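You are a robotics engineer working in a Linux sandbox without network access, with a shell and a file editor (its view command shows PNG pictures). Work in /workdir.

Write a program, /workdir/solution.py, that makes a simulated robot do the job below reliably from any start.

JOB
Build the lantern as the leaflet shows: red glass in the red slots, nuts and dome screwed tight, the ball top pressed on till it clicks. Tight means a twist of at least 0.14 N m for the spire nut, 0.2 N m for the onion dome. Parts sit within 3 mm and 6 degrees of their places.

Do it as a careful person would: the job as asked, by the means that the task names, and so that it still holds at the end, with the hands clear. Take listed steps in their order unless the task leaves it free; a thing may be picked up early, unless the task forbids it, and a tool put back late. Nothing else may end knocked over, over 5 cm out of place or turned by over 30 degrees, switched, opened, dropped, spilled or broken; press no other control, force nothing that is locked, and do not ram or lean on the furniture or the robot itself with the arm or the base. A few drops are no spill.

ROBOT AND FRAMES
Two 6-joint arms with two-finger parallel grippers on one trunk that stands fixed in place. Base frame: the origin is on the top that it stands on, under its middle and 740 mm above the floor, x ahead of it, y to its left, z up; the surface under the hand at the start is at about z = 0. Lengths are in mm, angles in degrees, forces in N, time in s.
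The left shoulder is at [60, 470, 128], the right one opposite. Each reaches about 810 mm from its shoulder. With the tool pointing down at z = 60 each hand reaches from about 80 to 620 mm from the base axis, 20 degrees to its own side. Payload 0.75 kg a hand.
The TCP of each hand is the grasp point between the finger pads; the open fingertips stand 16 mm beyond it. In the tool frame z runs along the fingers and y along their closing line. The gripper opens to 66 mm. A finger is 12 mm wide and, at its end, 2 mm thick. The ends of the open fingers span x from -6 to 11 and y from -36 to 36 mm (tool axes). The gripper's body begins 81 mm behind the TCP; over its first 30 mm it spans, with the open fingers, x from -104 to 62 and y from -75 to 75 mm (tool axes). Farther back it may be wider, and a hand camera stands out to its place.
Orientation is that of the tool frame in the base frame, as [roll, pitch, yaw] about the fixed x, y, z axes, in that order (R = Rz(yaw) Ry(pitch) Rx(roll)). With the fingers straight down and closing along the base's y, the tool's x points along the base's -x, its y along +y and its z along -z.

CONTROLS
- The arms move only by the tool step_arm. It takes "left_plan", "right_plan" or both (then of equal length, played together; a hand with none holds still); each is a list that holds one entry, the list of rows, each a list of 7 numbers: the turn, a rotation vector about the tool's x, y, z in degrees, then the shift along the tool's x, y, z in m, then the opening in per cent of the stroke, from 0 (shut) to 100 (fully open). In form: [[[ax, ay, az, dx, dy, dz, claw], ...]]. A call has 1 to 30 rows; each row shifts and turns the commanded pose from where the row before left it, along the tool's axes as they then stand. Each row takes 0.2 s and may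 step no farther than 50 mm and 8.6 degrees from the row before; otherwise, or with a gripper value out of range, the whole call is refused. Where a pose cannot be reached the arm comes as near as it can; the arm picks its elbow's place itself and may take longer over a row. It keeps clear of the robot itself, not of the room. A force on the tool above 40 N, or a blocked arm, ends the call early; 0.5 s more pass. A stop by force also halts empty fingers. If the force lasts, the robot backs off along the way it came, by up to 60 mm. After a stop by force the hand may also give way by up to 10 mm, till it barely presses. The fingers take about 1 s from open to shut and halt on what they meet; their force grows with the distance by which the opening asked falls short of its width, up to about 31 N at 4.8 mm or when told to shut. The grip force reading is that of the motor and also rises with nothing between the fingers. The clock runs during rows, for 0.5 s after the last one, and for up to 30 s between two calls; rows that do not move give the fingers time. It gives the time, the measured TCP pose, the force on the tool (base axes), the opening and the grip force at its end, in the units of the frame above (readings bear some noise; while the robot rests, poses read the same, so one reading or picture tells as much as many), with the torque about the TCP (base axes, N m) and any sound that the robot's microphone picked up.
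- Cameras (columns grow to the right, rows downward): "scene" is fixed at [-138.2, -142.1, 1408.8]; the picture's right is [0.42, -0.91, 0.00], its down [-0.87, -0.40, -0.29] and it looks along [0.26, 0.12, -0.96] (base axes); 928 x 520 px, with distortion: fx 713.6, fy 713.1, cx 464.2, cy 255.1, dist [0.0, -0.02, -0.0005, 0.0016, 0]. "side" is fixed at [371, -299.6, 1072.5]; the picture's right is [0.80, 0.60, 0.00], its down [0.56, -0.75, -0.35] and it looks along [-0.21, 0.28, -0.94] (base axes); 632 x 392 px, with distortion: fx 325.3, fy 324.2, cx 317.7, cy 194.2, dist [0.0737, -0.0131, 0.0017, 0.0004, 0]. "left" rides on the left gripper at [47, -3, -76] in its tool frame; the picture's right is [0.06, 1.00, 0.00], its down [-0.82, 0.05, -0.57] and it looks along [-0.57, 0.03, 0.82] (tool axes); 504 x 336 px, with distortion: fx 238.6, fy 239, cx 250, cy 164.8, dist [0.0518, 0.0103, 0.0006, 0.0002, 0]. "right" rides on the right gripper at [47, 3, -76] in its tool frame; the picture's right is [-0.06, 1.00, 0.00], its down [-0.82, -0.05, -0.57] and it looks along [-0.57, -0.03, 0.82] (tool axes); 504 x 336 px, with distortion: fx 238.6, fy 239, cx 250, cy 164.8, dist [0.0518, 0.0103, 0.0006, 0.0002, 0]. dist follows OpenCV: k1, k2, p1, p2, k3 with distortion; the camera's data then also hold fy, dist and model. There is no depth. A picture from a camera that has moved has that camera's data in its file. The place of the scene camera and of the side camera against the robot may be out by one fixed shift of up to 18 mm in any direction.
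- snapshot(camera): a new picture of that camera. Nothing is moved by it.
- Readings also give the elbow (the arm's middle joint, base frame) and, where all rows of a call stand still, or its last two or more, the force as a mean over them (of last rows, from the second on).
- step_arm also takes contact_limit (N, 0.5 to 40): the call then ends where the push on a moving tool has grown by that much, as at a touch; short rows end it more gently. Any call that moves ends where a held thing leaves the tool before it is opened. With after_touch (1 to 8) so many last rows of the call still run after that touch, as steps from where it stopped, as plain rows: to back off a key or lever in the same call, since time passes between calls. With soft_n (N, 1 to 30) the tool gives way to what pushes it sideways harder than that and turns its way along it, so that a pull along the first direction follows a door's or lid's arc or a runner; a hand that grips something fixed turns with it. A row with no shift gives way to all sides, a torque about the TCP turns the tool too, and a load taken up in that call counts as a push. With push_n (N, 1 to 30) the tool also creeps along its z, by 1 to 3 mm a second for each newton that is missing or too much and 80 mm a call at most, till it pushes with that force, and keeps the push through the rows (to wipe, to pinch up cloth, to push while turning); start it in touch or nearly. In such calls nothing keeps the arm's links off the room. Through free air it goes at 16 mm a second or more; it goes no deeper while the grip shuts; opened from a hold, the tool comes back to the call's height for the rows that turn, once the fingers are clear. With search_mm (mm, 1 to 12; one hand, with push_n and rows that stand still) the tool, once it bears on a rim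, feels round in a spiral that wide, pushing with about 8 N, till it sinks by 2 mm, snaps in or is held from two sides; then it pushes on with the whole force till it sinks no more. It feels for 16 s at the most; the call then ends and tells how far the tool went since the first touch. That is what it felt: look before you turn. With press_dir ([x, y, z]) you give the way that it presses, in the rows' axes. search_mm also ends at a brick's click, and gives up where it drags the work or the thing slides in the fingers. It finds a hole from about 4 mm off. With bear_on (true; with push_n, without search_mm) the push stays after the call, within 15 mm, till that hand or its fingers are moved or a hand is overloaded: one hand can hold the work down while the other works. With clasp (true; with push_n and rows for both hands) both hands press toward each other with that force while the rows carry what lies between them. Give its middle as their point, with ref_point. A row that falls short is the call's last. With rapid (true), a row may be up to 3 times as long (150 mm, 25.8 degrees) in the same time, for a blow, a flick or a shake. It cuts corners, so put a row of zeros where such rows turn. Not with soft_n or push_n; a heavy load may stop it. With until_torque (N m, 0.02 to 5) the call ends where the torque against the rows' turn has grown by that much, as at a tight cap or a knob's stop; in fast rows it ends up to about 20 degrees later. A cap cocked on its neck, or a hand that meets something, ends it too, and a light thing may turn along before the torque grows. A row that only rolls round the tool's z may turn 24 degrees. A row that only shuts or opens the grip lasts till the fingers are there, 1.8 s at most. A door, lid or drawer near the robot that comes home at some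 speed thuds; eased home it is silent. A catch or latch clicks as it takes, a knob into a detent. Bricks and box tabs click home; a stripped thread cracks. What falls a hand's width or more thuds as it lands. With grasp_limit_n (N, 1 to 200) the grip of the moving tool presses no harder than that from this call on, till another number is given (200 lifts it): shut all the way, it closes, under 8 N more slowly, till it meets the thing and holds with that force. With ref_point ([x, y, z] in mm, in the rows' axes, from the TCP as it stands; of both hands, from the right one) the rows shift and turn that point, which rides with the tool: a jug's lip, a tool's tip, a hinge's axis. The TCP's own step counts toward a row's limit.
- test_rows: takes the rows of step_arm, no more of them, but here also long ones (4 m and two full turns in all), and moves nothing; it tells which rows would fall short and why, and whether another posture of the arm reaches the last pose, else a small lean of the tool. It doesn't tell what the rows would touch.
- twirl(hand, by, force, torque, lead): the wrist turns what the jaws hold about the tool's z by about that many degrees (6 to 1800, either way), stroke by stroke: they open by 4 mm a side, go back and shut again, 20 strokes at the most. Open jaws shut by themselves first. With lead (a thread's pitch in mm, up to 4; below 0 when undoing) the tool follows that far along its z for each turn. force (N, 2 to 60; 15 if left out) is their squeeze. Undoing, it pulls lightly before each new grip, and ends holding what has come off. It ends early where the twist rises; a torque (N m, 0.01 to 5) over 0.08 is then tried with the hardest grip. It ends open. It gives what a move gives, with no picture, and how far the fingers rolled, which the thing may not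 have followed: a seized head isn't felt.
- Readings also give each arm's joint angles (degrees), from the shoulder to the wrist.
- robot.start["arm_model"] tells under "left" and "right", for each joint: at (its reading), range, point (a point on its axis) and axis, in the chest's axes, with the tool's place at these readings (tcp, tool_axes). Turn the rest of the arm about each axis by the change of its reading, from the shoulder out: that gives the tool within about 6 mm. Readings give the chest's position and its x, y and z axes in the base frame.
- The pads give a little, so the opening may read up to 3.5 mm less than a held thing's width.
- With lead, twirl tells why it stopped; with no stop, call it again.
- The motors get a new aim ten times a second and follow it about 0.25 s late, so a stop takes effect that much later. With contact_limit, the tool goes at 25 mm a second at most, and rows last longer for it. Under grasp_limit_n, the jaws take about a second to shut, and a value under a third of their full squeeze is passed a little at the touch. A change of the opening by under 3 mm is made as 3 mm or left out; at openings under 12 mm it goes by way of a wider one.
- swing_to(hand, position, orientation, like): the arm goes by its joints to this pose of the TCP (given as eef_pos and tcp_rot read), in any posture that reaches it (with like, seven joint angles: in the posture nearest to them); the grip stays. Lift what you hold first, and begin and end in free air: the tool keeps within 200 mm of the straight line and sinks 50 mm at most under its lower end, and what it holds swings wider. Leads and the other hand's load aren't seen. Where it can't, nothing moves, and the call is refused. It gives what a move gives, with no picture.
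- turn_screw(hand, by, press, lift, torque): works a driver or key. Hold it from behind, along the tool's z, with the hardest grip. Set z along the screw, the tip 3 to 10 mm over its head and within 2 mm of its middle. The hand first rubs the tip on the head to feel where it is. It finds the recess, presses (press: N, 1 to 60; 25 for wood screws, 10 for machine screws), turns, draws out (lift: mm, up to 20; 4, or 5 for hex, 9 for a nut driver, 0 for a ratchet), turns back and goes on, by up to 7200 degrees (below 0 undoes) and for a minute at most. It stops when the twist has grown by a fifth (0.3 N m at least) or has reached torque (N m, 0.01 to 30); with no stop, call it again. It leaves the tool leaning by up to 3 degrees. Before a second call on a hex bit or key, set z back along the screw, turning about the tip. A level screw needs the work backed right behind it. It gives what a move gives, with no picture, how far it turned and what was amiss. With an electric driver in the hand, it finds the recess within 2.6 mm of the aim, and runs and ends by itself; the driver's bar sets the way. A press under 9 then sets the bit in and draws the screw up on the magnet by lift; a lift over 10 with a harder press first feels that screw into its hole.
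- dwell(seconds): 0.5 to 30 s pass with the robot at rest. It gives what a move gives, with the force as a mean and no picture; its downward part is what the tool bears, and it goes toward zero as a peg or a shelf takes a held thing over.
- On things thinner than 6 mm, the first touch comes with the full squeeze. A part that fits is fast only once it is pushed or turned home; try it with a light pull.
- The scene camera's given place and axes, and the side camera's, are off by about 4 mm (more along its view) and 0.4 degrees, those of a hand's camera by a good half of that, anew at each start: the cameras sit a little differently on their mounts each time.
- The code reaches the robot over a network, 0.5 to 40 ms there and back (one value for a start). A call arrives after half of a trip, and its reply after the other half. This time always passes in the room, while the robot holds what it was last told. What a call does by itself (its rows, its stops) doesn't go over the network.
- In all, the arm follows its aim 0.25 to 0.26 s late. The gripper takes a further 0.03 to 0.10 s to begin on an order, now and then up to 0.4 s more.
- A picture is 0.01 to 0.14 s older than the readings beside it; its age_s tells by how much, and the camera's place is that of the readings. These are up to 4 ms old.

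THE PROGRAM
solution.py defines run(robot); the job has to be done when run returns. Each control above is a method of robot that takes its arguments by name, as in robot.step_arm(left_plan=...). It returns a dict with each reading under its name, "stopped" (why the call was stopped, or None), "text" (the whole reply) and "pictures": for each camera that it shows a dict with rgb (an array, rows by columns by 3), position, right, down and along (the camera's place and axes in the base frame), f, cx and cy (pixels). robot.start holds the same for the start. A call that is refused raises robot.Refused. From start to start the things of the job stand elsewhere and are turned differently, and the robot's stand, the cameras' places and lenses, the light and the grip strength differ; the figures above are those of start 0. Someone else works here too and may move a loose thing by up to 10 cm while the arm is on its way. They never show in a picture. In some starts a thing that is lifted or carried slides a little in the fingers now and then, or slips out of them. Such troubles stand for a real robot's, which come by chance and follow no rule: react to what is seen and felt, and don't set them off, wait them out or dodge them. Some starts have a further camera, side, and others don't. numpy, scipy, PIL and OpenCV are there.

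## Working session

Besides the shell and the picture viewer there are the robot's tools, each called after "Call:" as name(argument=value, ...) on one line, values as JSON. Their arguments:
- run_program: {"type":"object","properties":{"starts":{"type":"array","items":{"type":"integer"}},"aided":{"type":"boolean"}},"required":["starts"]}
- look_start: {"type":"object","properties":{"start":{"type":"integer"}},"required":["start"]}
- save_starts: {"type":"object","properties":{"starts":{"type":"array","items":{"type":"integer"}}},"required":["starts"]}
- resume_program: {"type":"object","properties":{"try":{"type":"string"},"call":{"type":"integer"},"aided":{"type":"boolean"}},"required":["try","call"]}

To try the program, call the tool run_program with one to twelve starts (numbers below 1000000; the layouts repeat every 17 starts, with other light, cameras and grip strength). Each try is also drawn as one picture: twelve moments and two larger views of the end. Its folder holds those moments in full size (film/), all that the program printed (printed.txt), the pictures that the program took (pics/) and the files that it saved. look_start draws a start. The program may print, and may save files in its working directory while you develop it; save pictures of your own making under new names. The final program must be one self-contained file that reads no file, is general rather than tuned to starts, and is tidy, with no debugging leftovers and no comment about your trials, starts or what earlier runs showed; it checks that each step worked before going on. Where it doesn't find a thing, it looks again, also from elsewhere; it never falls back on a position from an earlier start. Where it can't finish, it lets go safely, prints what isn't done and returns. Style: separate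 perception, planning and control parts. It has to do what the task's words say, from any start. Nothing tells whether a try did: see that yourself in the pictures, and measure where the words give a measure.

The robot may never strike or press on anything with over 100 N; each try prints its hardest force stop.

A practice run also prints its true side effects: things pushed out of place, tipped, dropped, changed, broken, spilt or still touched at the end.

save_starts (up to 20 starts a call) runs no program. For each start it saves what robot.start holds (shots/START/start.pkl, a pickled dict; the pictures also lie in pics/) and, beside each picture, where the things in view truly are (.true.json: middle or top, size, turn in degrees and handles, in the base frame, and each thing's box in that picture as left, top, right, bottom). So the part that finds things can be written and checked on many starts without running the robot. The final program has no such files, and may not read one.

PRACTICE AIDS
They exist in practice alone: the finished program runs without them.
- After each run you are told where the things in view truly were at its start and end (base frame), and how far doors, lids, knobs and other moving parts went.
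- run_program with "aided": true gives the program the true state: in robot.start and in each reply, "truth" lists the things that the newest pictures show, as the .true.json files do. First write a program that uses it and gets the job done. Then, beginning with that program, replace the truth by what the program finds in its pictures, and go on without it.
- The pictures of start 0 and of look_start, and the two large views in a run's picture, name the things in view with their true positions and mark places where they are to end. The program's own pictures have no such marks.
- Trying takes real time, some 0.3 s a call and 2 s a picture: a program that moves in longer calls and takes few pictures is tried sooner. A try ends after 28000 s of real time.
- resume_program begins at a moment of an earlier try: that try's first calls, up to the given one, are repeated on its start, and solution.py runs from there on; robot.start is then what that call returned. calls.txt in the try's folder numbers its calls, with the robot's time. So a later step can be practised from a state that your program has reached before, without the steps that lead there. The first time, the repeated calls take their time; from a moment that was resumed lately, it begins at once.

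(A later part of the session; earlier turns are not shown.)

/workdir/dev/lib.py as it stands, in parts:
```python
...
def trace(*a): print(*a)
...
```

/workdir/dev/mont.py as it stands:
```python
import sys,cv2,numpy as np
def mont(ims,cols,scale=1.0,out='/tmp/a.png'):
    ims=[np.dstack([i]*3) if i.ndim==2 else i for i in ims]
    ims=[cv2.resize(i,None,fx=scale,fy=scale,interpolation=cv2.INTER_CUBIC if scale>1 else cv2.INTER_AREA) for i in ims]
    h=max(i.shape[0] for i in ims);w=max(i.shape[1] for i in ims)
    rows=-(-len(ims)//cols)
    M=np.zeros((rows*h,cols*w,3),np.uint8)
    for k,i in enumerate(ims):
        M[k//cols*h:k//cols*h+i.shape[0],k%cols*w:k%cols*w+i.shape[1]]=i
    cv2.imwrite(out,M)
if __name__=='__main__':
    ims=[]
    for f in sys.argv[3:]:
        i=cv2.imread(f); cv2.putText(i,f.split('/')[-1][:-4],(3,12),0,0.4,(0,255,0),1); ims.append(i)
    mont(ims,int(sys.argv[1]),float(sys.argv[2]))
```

```bash
cd /workdir; cat > dev/tr.sh <<'E'
#!/bin/bash
grep -v "settle\|REPLY swing\|fit [0-9]* \(base\|roof\)\|CHECKPOINT\|PRINT Trouble\| held \| placed \|watcher\| lifted " runs/$1/trace.txt | cut -c1-${2:-200}
E
chmod +x dev/tr.sh; dev/tr.sh 023_start23 | grep -v "fit [0-9]* column\| sink " | head -130
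```

```text
[0 0s] move column left 2.45 tilt 72.00 grip 91 16 7 direct False [65.46 37.11  8.  ]
[12 654s] gripped column 15.10 26.60 [-1.4, -2.2, 16.2]
[23 667s] move column right 4.11 tilt 90.00 grip 30 12.60 6 direct False [230.   0. 200.]
[32 688s] gripped column 11.60 26.80 [0.2, 4.3, 7.2]
[35 696s] offered [231.84  -1.84 197.96] [-0.02  0.02  1.  ] [  45.52   40.63   74.34   85.49   96.19 -113.16]
[35 696s] move column left 4.02 tilt 20.00 grip 91 16 7 direct True [289.93  37.41  16.8 ]
[43 707s] gripped column 14.80 26.90 [7.5, -19.2, 8.1]
[65 734s] DONE 8 column [289.57  37.41  64.92] TRUE lantern column [287.0, 32.0, 64.0] yaw 138.0 tilt 180 z [16.0, 112.0]
[65 734s] move panel left 3.77 tilt 20.00 grip 83 2.40 9 direct True [263.87 -71.53  16.77]
[67 737s] fit 67 panel rack match 0.74 n 51 cost 1.70 d [ 0.74  0.49 -0.36  0.11 -0.09  0.06]
[67 737s] fit 67 panel match 0.88 n 89 cost 1.46 d [-0.53  0.24  0.13  2.52 -0.19  0.13]
[70 739s] fit 70 panel rack match 0.66 n 102 cost 1.04 d [ 0.23  0.15  0.08 -0.02 -0.02 -0.12]
[70 739s] fit 70 panel match 0.83 n 140 cost 0.27 d [ 0.18 -0.03 -0.11  0.09 -0.18 -0.06]
[74 743s] gripped panel 1.40 26.50 [-1.4, 0.6, 7.0]
[79 748s] DROPPED panel lift [423.78 127.32  63.96]
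[79 748s] TROUBLE the panel is not in the left hand [424.68 129.37 110.91] ['_insert2', 'check_width'] TRUE red glass panel [423.0, 151.0, 56.0] yaw -7.0 tilt 21 z [12.0, 101.0]
[85 755s] fit 83 panel rack match 0.67 n 377 cost 0.25 d [-0.12 -0.04 -0.13  0.09 -0.07  0.16]
[85 755s] fit 85 panel rack match 0.56 n 233 cost 0.94 d [-0.46  0.3  -0.16  0.27 -0.01 -0.11]
[89 762s] fit 87 panel match 0.14 n 83 cost 17.65 d [-6.76  1.11 -0.31 -0.23 -1.16  0.21]
[89 762s] fit 89 panel match 0.18 n 91 cost 17.31 d [ 5.28  1.34 -0.3   0.58  2.66 -0.02]
[95 771s] fit 91 panel rack match 0.79 n 328 cost 8.25 d [ 0.67 -0.6  -1.41  0.01  0.04  0.17]
[95 771s] fit 93 panel rack match 0.67 n 235 cost 0.23 d [-0.04 -0.14 -0.03 -0.04 -0.05 -0.05]
[95 771s] fit 95 panel rack match 0.58 n 218 cost 0.40 d [ 0.13  0.07  0.05 -0.08  0.   -0.12]
[95 771s] hunt panel 521.38 [426.19 159.    62.88] [0.14 0.41 0.9 ]
[101 783s] fit 97 panel match 0.69 n 80 cost 7.87 d [-1.15 -1.47 -2.13 -2.57  3.45  1.27]
[101 783s] fit 99 panel match 0.76 n 103 cost 8.39 d [ 0.23 -0.23 -3.22  0.23  0.01  0.16]
[101 783s] fit 101 panel match 0.74 n 94 cost 1.15 d [-0.23 -0.14 -0.32  0.06  0.01  0.11]
[101 783s] HUNTED panel 543.91 match 0.76 shares [None, None, None] [424.91 157.51  56.75] tilt 21.05 head 83.67 TRUE red glass panel [423.0, 151.0, 56.0] yaw -7.0 tilt 21 z [12.0, 101.0]
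[101 783s] move panel left 6.42 tilt 20.00 grip 83 2.40 9 direct True [263.66 -71.39  16.83]
[103 788s] fit 103 panel match 0.74 n 80 cost 0.90 d [-0.39 -0.33  0.05 -0.1   0.11  0.52]
[106 790s] fit 106 panel match 0.76 n 123 cost 0.74 d [-0.56  0.05  0.34  0.05  0.    0.12]
[109 797s] gripped panel 6.70 27.40 [0.3, 2.5, 8.3]
[109 797s] TROUBLE the panel is not between the left fingers [425.67 157.84  56.87] ['take'] TRUE red glass panel [425.0, 153.0, 57.0] yaw -7.0 tilt 19 z [12.0, 101.0]
[117 809s] fit 113 panel rack match 0.77 n 320 cost 3.42 d [-4.19  1.89 -0.82  0.12 -0.06 -0.53] LOOSE
[117 809s] fit 115 panel rack match 0.69 n 452 cost 0.47 d [ 0.11 -0.1  -0.12  0.    0.07 -0.09]
[117 809s] fit 117 panel rack match 0.73 n 296 cost 2.21 d [-0.35 -0.31  0.51  0.    0.08  0.02]
[117 809s] hunt panel 230.88 [258.76 -40.56  47.63] [-0.69 -0.71  0.13]
[123 825s] fit 119 panel match 0.14 n 34 cost 0.51 d [ 0.17  0.11  0.01  0.37  1.35 -0.08]
[123 825s] fit 121 panel None
[123 825s] fit 123 panel match 0.22 n 97 cost 27.58 d [ 4.81  0.08 -0.42  0.22  8.34 -3.39]
[123 825s] HUNTED panel 240.91 match 0.00 shares [0.37, None, 0.51] [219.63 -78.59  58.68] tilt 4.04 head 72.18 TRUE red glass panel [425.0, 151.0, 58.0] yaw -7.0 tilt 15 z [12.0, 104.0]
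[123 825s] hunt panel 225.26 [267.84 -30.5   58.61] [-0.25 -0.19  0.95]
[129 836s] fit 125 panel match 0.35 n 106 cost 28.86 d [ 0.43  3.01  1.12 -9.78 -1.29 -2.22]
[129 836s] fit 127 panel match 0.29 n 77 cost 1.24 d [-1.15  0.16  0.17 -0.09 -0.01 -0.21]
[129 836s] fit 129 panel match 0.15 n 108 cost 5.69 d [-2.44  0.41  0.46 -0.36 -1.53  0.11]
[129 836s] HUNTED panel 154.03 match 0.35 shares [None, None, None] [321.62  -8.75  52.65] tilt 89.07 head 120.82 TRUE red glass panel [425.0, 151.0, 58.0] yaw -7.0 tilt 15 z [12.0, 104.0]
[162 878s] fit 131 panel rack match 0.82 n 95 cost 1.23 d [ 0.17 -0.25  0.16 -0.07  0.05  0.2 ]
[162 878s] fit 133 panel rack match 0.84 n 149 cost 0.25 d [-0.15  0.    0.   -0.02 -0.01 -0.09]
[162 878s] fit 135 panel rack match 0.91 n 144 cost 1.45 d [-0.16 -0.21  0.4  -0.03  0.05  0.01]
[162 878s] fit 137 panel rack match 0.62 n 149 cost 0.30 d [ 0.02  0.15 -0.17 -0.    0.02  0.03]
[162 878s] hunt panel 276.85 [429.92 160.13  63.29] [0.12 0.29 0.95]
[169 902s] fit 165 panel match 0.57 n 78 cost 7.74 d [ 0.55 -3.47  0.65 -3.16 -1.62  0.47]
[169 902s] fit 167 panel match 0.50 n 114 cost 13.94 d [-0.62 -0.69 -1.78  0.27  0.5   0.89]
[169 902s] fit 169 panel match 0.57 n 68 cost 9.44 d [-0.23 -0.55 -0.27  0.09 -0.37  0.51]
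[169 902s] HUNTED panel 485.26 match 0.57 shares [None, None, None] [427.46 158.24  60.72] tilt 15.44 head 81.94 TRUE red glass panel [425.0, 151.0, 58.0] yaw -7.0 tilt 15 z [12.0, 104.0]
[169 902s] move panel left 5.00 tilt 20.00 grip 83 2.40 9 direct True [264.31 -72.22  16.87]
[171 908s] fit 171 panel match 0.45 n 68 cost 3.58 d [ 0.66 -1.    0.13  0.2   0.11 -0.88]
[174 911s] fit 174 panel match 0.48 n 85 cost 10.12 d [-0.55 -0.94  0.57  0.33  0.4   2.44]
[177 918s] gripped panel 5.80 27.20 [1.8, 1.4, 6.9]
[177 918s] TROUBLE the panel is not between the left fingers [427.46 160.42  60.68] ['take'] TRUE red glass panel [426.0, 154.0, 58.0] yaw -7.0 tilt 15 z [12.0, 104.0]
[185 932s] fit 181 panel rack match 0.68 n 258 cost 0.52 d [-0.38  0.14 -0.13  0.01  0.01 -0.08]
[185 932s] fit 183 panel rack match 0.57 n 244 cost 0.84 d [-0.27 -0.06  0.05 -0.08 -0.02 -0.13]
[185 932s] fit 185 panel rack match 0.70 n 456 cost 0.62 d [ 0.26  0.22 -0.05  0.02 -0.    0.07]
[185 932s] hunt panel 305.13 [506.98 469.95  70.09] [ 0.65 -0.66  0.36]
[191 945s] fit 187 panel match 0.01 n 71 cost 0.92 d [ 0.48 -0.84  0.    1.13  0.66 -1.11]
[191 945s] fit 189 panel match 0.63 n 81 cost 0.25 d [-0.04  0.78  0.03 -0.29 -0.07  0.05]
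[191 945s] fit 191 panel None
[191 945s] HUNTED panel 210.72 match 0.63 shares [0.11, 0.23, None] [431.54 557.23  20.64] tilt 86.76 head -176.93 TRUE pierced brass panel [332.0, 344.0, 59.0] yaw -7.0 tilt 0 z [12.0, 106.0]
[191 945s] hunt panel 299.03 [515.09 479.81  64.75] [ 0.7  -0.62  0.35]
[197 955s] fit 193 panel None
[197 955s] fit 195 panel match 0.66 n 94 cost 0.55 d [ 0.02 -1.19 -0.05  0.    0.03  0.26]
[197 955s] fit 197 panel match 0.14 n 102 cost 0.51 d [-0.05 -0.11 -0.94  0.01 -0.88  0.02]
[197 955s] HUNTED panel 294.98 match 0.66 shares [None, 0.32, 0.64] [571.91 576.14  43.74] tilt 89.24 head 0.48 TRUE pierced brass panel [332.0, 344.0, 59.0] yaw -7.0 tilt 0 z [12.0, 106.0]
[230 998s] fit 199 panel rack match 0.86 n 96 cost 0.29 d [-0.16  0.13 -0.01 -0.05  0.03  0.01]
[230 998s] fit 201 panel rack match 0.84 n 149 cost 0.66 d [-0.36 -0.02 -0.09 -0.01 -0.   -0.02]
[230 998s] fit 203 panel rack match 0.89 n 137 cost 1.62 d [-0.26 -0.17  0.4  -0.02  0.04 -0.02]
[230 998s] fit 205 panel rack match 0.67 n 148 cost 0.21 d [ 0.08  0.1  -0.11 -0.01  0.01  0.05]
[230 998s] hunt panel 210.26 [436.46 171.32  56.26] [0.06 0.23 0.97]
[237 1023s] fit 233 panel match 0.51 n 67 cost 7.33 d [-2.74 -0.54  0.32  2.02 -1.34 -5.09]
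[237 1023s] fit 235 panel match 0.39 n 60 cost 10.66 d [ 0.2   1.38  2.04 -0.16  0.05  0.02]
[237 1023s] fit 237 panel match 0.43 n 100 cost 24.08 d [-0.1   0.98  3.68 -0.09  0.82 -0.  ]
[237 1023s] HUNTED panel 267.38 match 0.51 shares [None, None, None] [426.54 159.17  58.71] tilt 15.47 head 59.31 TRUE red glass panel [425.0, 152.0, 58.0] yaw -7.0 tilt 13 z [12.0, 104.0]
[237 1023s] move panel left 4.77 tilt 20.00 grip 83 2.40 9 direct True [264.28 -72.28  16.85]
[239 1030s] fit 239 panel match 0.50 n 69 cost 4.02 d [ 1.4  -0.81 -0.59  0.06  0.13 -0.54]
[242 1032s] fit 242 panel match 0.38 n 87 cost 10.24 d [-0.39  1.08 -0.06  0.82 -0.96 -1.65]
[245 1039s] gripped panel 5.80 26.40 [0.5, 0.7, 9.0]
[245 1039s] TROUBLE the panel is not between the left fingers [426.72 159.37  58.38] ['take'] TRUE red glass panel [426.0, 154.0, 58.0] yaw -9.0 tilt 13 z [12.0, 104.0]
[253 1050s] fit 249 panel rack match 0.72 n 269 cost 0.98 d [-2.4  -1.15 -0.25  0.01  0.   -1.98] LOOSE
[253 1050s] fit 251 panel rack match 0.70 n 443 cost 2.75 d [ 0.5   0.49  0.07 -0.02 -0.02  0.17]
[253 1050s] fit 253 panel rack match 0.68 n 442 cost 0.76 d [ 0.3   0.22 -0.05  0.01  0.01  0.04]
[253 1050s] hunt panel 482.30 [204.5  245.13  79.15] [-0.99  0.07  0.14]
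[259 1063s] fit 255 panel match 0.48 n 65 cost 5.25 d [-1.32  0.62 -0.3  -0.79 -0.2   6.13]
[259 1063s] fit 257 panel match 0.12 n 103 cost 6.04 d [ 0.61  0.26 -0.38  0.01  0.17 -3.23]
[259 1063s] fit 259 panel match 0.25 n 118 cost 24.49 d [ 3.46 -3.7   0.61  0.22  0.27  8.33]
[259 1063s] HUNTED panel 204.19 match 0.48 shares [0.39, 0.39, None] [228.49 206.08  21.51] tilt 89.82 head 83.48 TRUE pierced brass panel [375.0, 254.0, 59.0] yaw -9.0 tilt 5 z [12.0, 106.0]
[259 1063s] hunt panel 451.61 [429.26 162.06  59.47] [0.05 0.16 0.99]
[265 1074s] fit 261 panel match 0.83 n 82 cost 4.09 d [ 0.12  1.45 -1.23  2.91 -0.53  2.29]
[265 1074s] fit 263 panel match 0.64 n 76 cost 0.87 d [-0.2  -0.25 -0.11 -0.08  0.23 -0.05]
[265 1074s] fit 265 panel match 0.77 n 105 cost 1.15 d [-0.12 -0.11 -0.42  0.01  0.07  0.16]
[265 1074s] HUNTED panel 496.76 match 0.83 shares [None, None, None] [427.94 158.78  58.53] tilt 8.75 head 80.78 TRUE red glass panel [425.0, 153.0, 59.0] yaw -9.0 tilt 9 z [12.0, 105.0]
[265 1074s] move panel left 3.85 tilt 20.00 grip 83 2.40 9 direct True [264.08 -71.62  16.89]
[267 1079s] fit 267 panel match 0.65 n 65 cost 0.12 d [-0.2   0.1   0.07  0.08  0.03 -0.1 ]
[270 1081s] fit 270 panel match 0.65 n 73 cost 0.35 d [-0.14  0.27 -0.02  0.11  0.2   0.07]
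[273 1088s] gripped panel 4.30 27.80 [-0.3, 1.1, 7.3]
[278 1096s] fit 278 panel match 0.74 n 143 cost 11.91 d [0.27 0.09 0.4  0.4  0.07 0.47]
[281 1098s] fit 281 panel match 0.66 n 104 cost 12.23 d [-0.29 -0.49  0.04 -0.02  0.17  0.53]
[293 1108s] fit 293 panel match 0.46 n 64 cost 14.53 d [-0.64 -2.6  -2.36  0.75 -0.26 -1.07]
[293 1108s] DONE 9 panel [261.6  -73.77  61.64] TRUE red glass panel [251.0, -81.0, 63.0] yaw -22.0 tilt 0 z [16.0, 110.0]
[293 1108s] move panel left 3.62 tilt 20.00 grip 83 2.40 9 direct True [344.28 -24.31  16.75]
[295 1112s] fit 295 panel rack match 0.61 n 138 cost 5.67 d [ 5.63  1.61 -0.12  0.01 -0.07 -4.29] LOOSE
[295 1112s] fit 295 panel match 0.89 n 83 cost 6.70 d [ 0.7   2.03  0.42 -2.31  0.24 -0.28]
[298 1114s] fit 298 panel rack match 0.55 n 251 cost 0.99 d [ 0.31  0.12  0.12  0.08  0.07 -0.07]
[298 1114s] fit 298 panel match 0.78 n 125 cost 17.16 d [ 0.1  -1.71  0.42 -1.31  0.04 -0.14]
[302 1118s] gripped panel 1.40 27.50 [-6.5, 6.4, 1.7]
[305 1122s] REPLY step_arm heard: thud
[307 1124s] DROPPED panel transit [400.85 147.53 129.34]
[307 1124s] TROUBLE the panel is not in the left hand [400.74 144.62 176.25] ['_insert2', 'check_width'] TRUE pierced brass panel [386.0, 207.0, 59.0] yaw -13.0 tilt 5 z [12.0, 106.0]
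[313 1131s] fit 311 panel rack match 0.55 n 330 cost 1.88 d [ 1.74 -0.31  0.2   0.03 -0.08 -0.1 ]
[313 1131s] fit 313 panel rack match 0.58 n 257 cost 2.06 d [-1.44 -0.52  0.3   0.15  0.07  0.08]
[317 1137s] fit 315 panel None
[317 1137s] fit 317 panel match 0.11 n 100 cost 9.35 d [-1.96  1.27  1.38 -1.23 -2.18 -1.14]
[323 1145s] fit 319 panel rack match 0.65 n 308 cost 0.57 d [ 0.53  0.17 -0.16  0.03 -0.05 -0.04]
[323 1145s] fit 321 panel rack match 0.66 n 296 cost 2.32 d [ 0.51 -0.25  0.43 -0.02 -0.02 -0.15]
[323 1145s] fit 323 panel rack match 0.59 n 300 cost 1.45 d [-0.04  0.55  0.03  0.02  0.    0.1 ]
[323 1145s] hunt panel 3983.07 [343.76 112.6    5.99] [0.91 0.42 0.05]
[329 1156s] fit 325 panel match 0.76 n 95 cost 1.36 d [-0.11 -0.2   0.48 -1.76  0.58  1.9 ]
[329 1156s] fit 327 panel match 0.75 n 91 cost 11.34 d [ 0.2  -1.01 -0.27 -3.98  0.21  1.07]
[329 1156s] fit 329 panel match 0.73 n 116 cost 3.04 d [-0.21  0.23 -0.45 -0.34 -0.03 -0.04]
[329 1156s] HUNTED panel 3800.58 match 0.76 shares [0.81, 0.83, 0.69] [342.92 113.23   8.45] tilt 82.74 head 25.95 TRUE red glass panel [341.0, 108.0, 8.0] yaw -65.0 tilt 98 z [0.0, 16.0]
[329 1156s] move panel left 6.57 tilt 90.00 grip 44 44.60 5 direct False [230.   0. 200.]
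```

View /workdir/runs/023_start23/film.png

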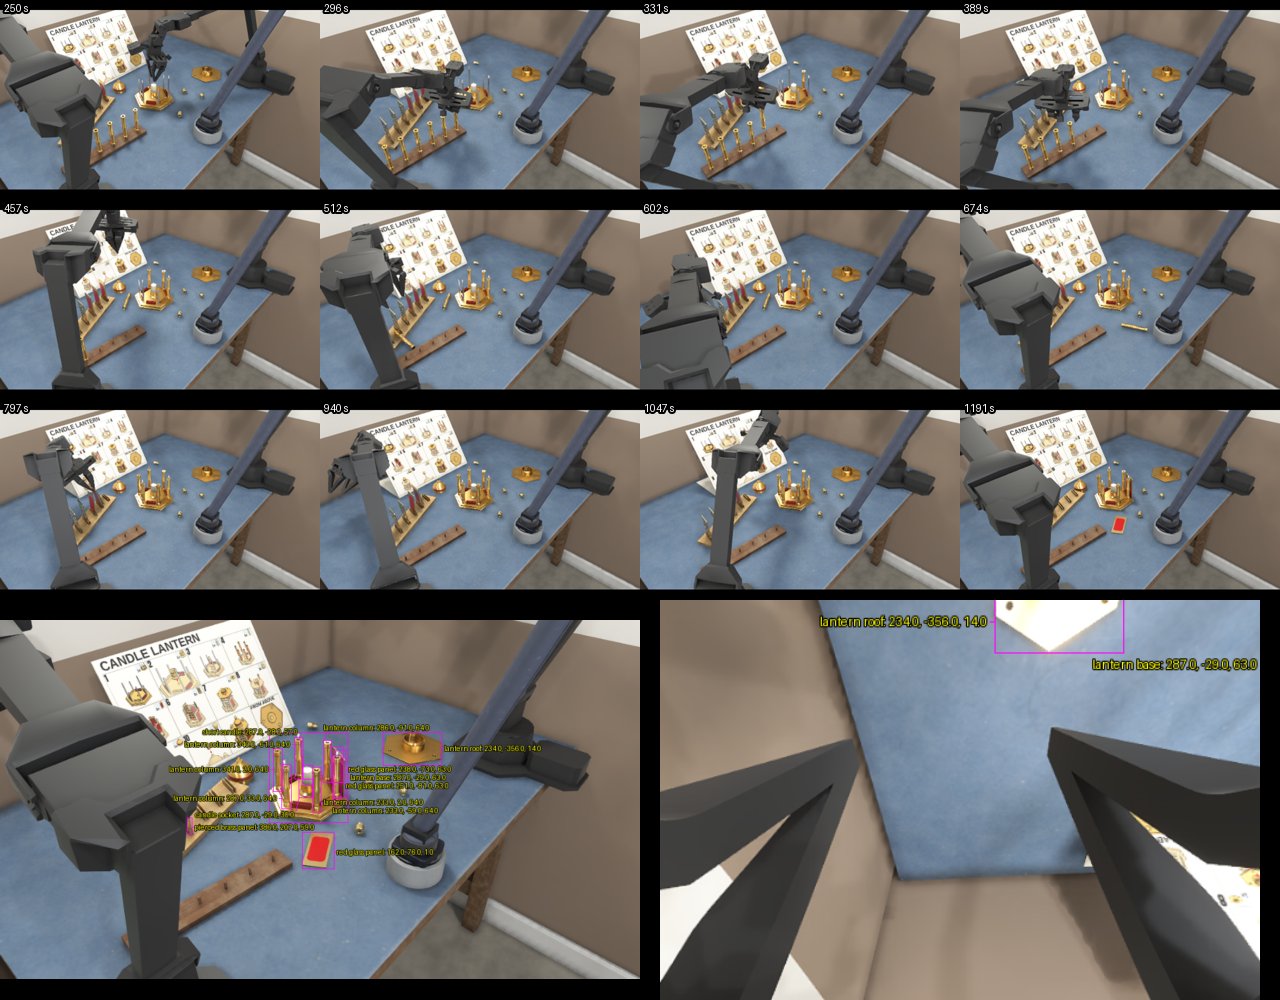

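```bash
cd /workdir; grep -v "REPLY swing\|fit [0-9]* \(base\|roof\)\|CHECKPOINT\|PRINT Trouble" runs/023_start23/trace.txt | cut -c1-220 | tail -32; R=runs/023_start23; python3 dev/mont.py 2 0.9 $R/f0099_panel.jpg $R/f0106_panel.jpg $R/f0113_panel_rack.jpg $R/f0117_panel_rack.jpg
```

```text
[336 1167s] settle 0.50 [ 0.39  1.17 -0.39  0.03 -0.09  0.08] [-1.08  0.63 -1.29  0.2   0.09  0.04]
[337 1168s] settle 0.10 [ 0.06  1.31 -1.5   0.17  0.09  0.1 ] [-1.35 -0.19 -1.09  0.2   0.11 -0.01]
[338 1168s] settle -0.30 [-0.49 -2.05 -0.6   0.02 -0.11 -0.01] [-1.39 -1.11 -0.34  0.15  0.09 -0.07]
[339 1169s] settle -0.70 [-1.2  -1.34 -1.29  0.11 -0.06 -0.01] [-1.04  0.33 -0.04  0.14  0.12 -0.07]
[340 1170s] settle -1.10 [-1.3  -1.06 -1.15 -0.19  0.14 -0.03] [-0.2   1.27  0.6   0.11  0.14 -0.06]
[341 1172s] gripped panel 42.90 27.30 [8.2, -11.6, -0.4]
[342 1173s] lifted 42.90 [301.36  94.04  35.36]
[345 1180s] fit 345 panel match 0.40 n 127 cost 5.24 d [ 0.86 -0.    0.26  0.01 -0.02  0.04]
[345 1180s] offered [231.44   0.4  201.03] [-0. -0.  1.] [-45.2   45.81  61.64 -89.03 102.75 109.56]
[345 1180s] move panel right 5.61 tilt 20.00 grip 83 2.40 9 direct True [344.32 -24.48  16.78]
[345 1180s] TROUBLE the right arm has no clear way [231.29   0.34 248.03] ['take', '_travel2', 'travel'] TRUE red glass panel [228.0, -3.0, 246.0] yaw 120.0 tilt 180 z [199.0, 293.0]
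[346 1182s] move panel right 5.10 tilt 20.00 grip 83 2.40 9 direct True [344.32 -24.48  16.78]
[346 1182s] TROUBLE the right arm has no clear way [231.48   0.22 248.04] ['take', '_travel2', 'travel'] TRUE red glass panel [228.0, -3.0, 246.0] yaw 120.0 tilt 180 z [199.0, 293.0]
[346 1182s] move panel right 5.10 tilt 20.00 grip 83 2.40 9 direct True [344.32 -24.48  16.78]
[346 1182s] TROUBLE the right arm has no clear way [231.48   0.22 248.04] ['take', '_travel2', 'travel'] TRUE red glass panel [228.0, -3.0, 246.0] yaw 120.0 tilt 180 z [199.0, 293.0]
[346 1182s] move panel right 5.10 tilt 20.00 grip 83 2.40 9 direct True [344.32 -24.48  16.78]
[346 1182s] TROUBLE the right arm has no clear way [231.48   0.22 248.04] ['take', '_travel2', 'travel'] TRUE red glass panel [228.0, -3.0, 246.0] yaw 120.0 tilt 180 z [199.0, 293.0]
[346 1182s] move panel right 5.10 tilt 20.00 grip 83 2.40 9 direct True [344.32 -24.48  16.78]
[346 1182s] TROUBLE the right arm has no clear way [231.48   0.22 248.04] ['take', '_travel2', 'travel'] TRUE red glass panel [228.0, -3.0, 246.0] yaw 120.0 tilt 180 z [199.0, 293.0]
[346 1182s] move panel right 5.10 tilt 20.00 grip 83 2.40 9 direct True [344.32 -24.48  16.78]
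[346 1182s] TROUBLE the right arm has no clear way [231.48   0.22 248.04] ['take', '_travel2', 'travel'] TRUE red glass panel [228.0, -3.0, 246.0] yaw 120.0 tilt 180 z [199.0, 293.0]
[346 1182s] move panel right 5.10 tilt 20.00 grip 83 2.40 9 direct True [344.32 -24.48  16.78]
[346 1182s] TROUBLE the right arm has no clear way [231.48   0.22 248.04] ['take', '_travel2', 'travel'] TRUE red glass panel [228.0, -3.0, 246.0] yaw 120.0 tilt 180 z [199.0, 293.0]
[346 1182s] move panel right 5.10 tilt 20.00 grip 83 2.40 9 direct True [344.32 -24.48  16.78]
[346 1182s] TROUBLE the right arm has no clear way [231.48   0.22 248.04] ['take', '_travel2', 'travel'] TRUE red glass panel [228.0, -3.0, 246.0] yaw 120.0 tilt 180 z [199.0, 293.0]
[346 1182s] move panel right 5.10 tilt 20.00 grip 83 2.40 9 direct True [344.32 -24.48  16.78]
[346 1182s] TROUBLE the right arm has no clear way [231.48   0.22 248.04] ['take', '_travel2', 'travel'] TRUE red glass panel [228.0, -3.0, 246.0] yaw 120.0 tilt 180 z [199.0, 293.0]
[346 1182s] move panel right 5.10 tilt 20.00 grip 83 2.40 9 direct True [344.32 -24.48  16.78]
[346 1182s] TROUBLE the right arm has no clear way [231.48   0.22 248.04] ['take', '_travel2', 'travel'] TRUE red glass panel [228.0, -3.0, 246.0] yaw 120.0 tilt 180 z [199.0, 293.0]
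[346 1182s] PRINT Stopped: the panel can't be fitted
[348 1184s] REPLY step_arm heard: thud, thud
[350 1191s] real 463.46 cpu 88.71 MB 306
```

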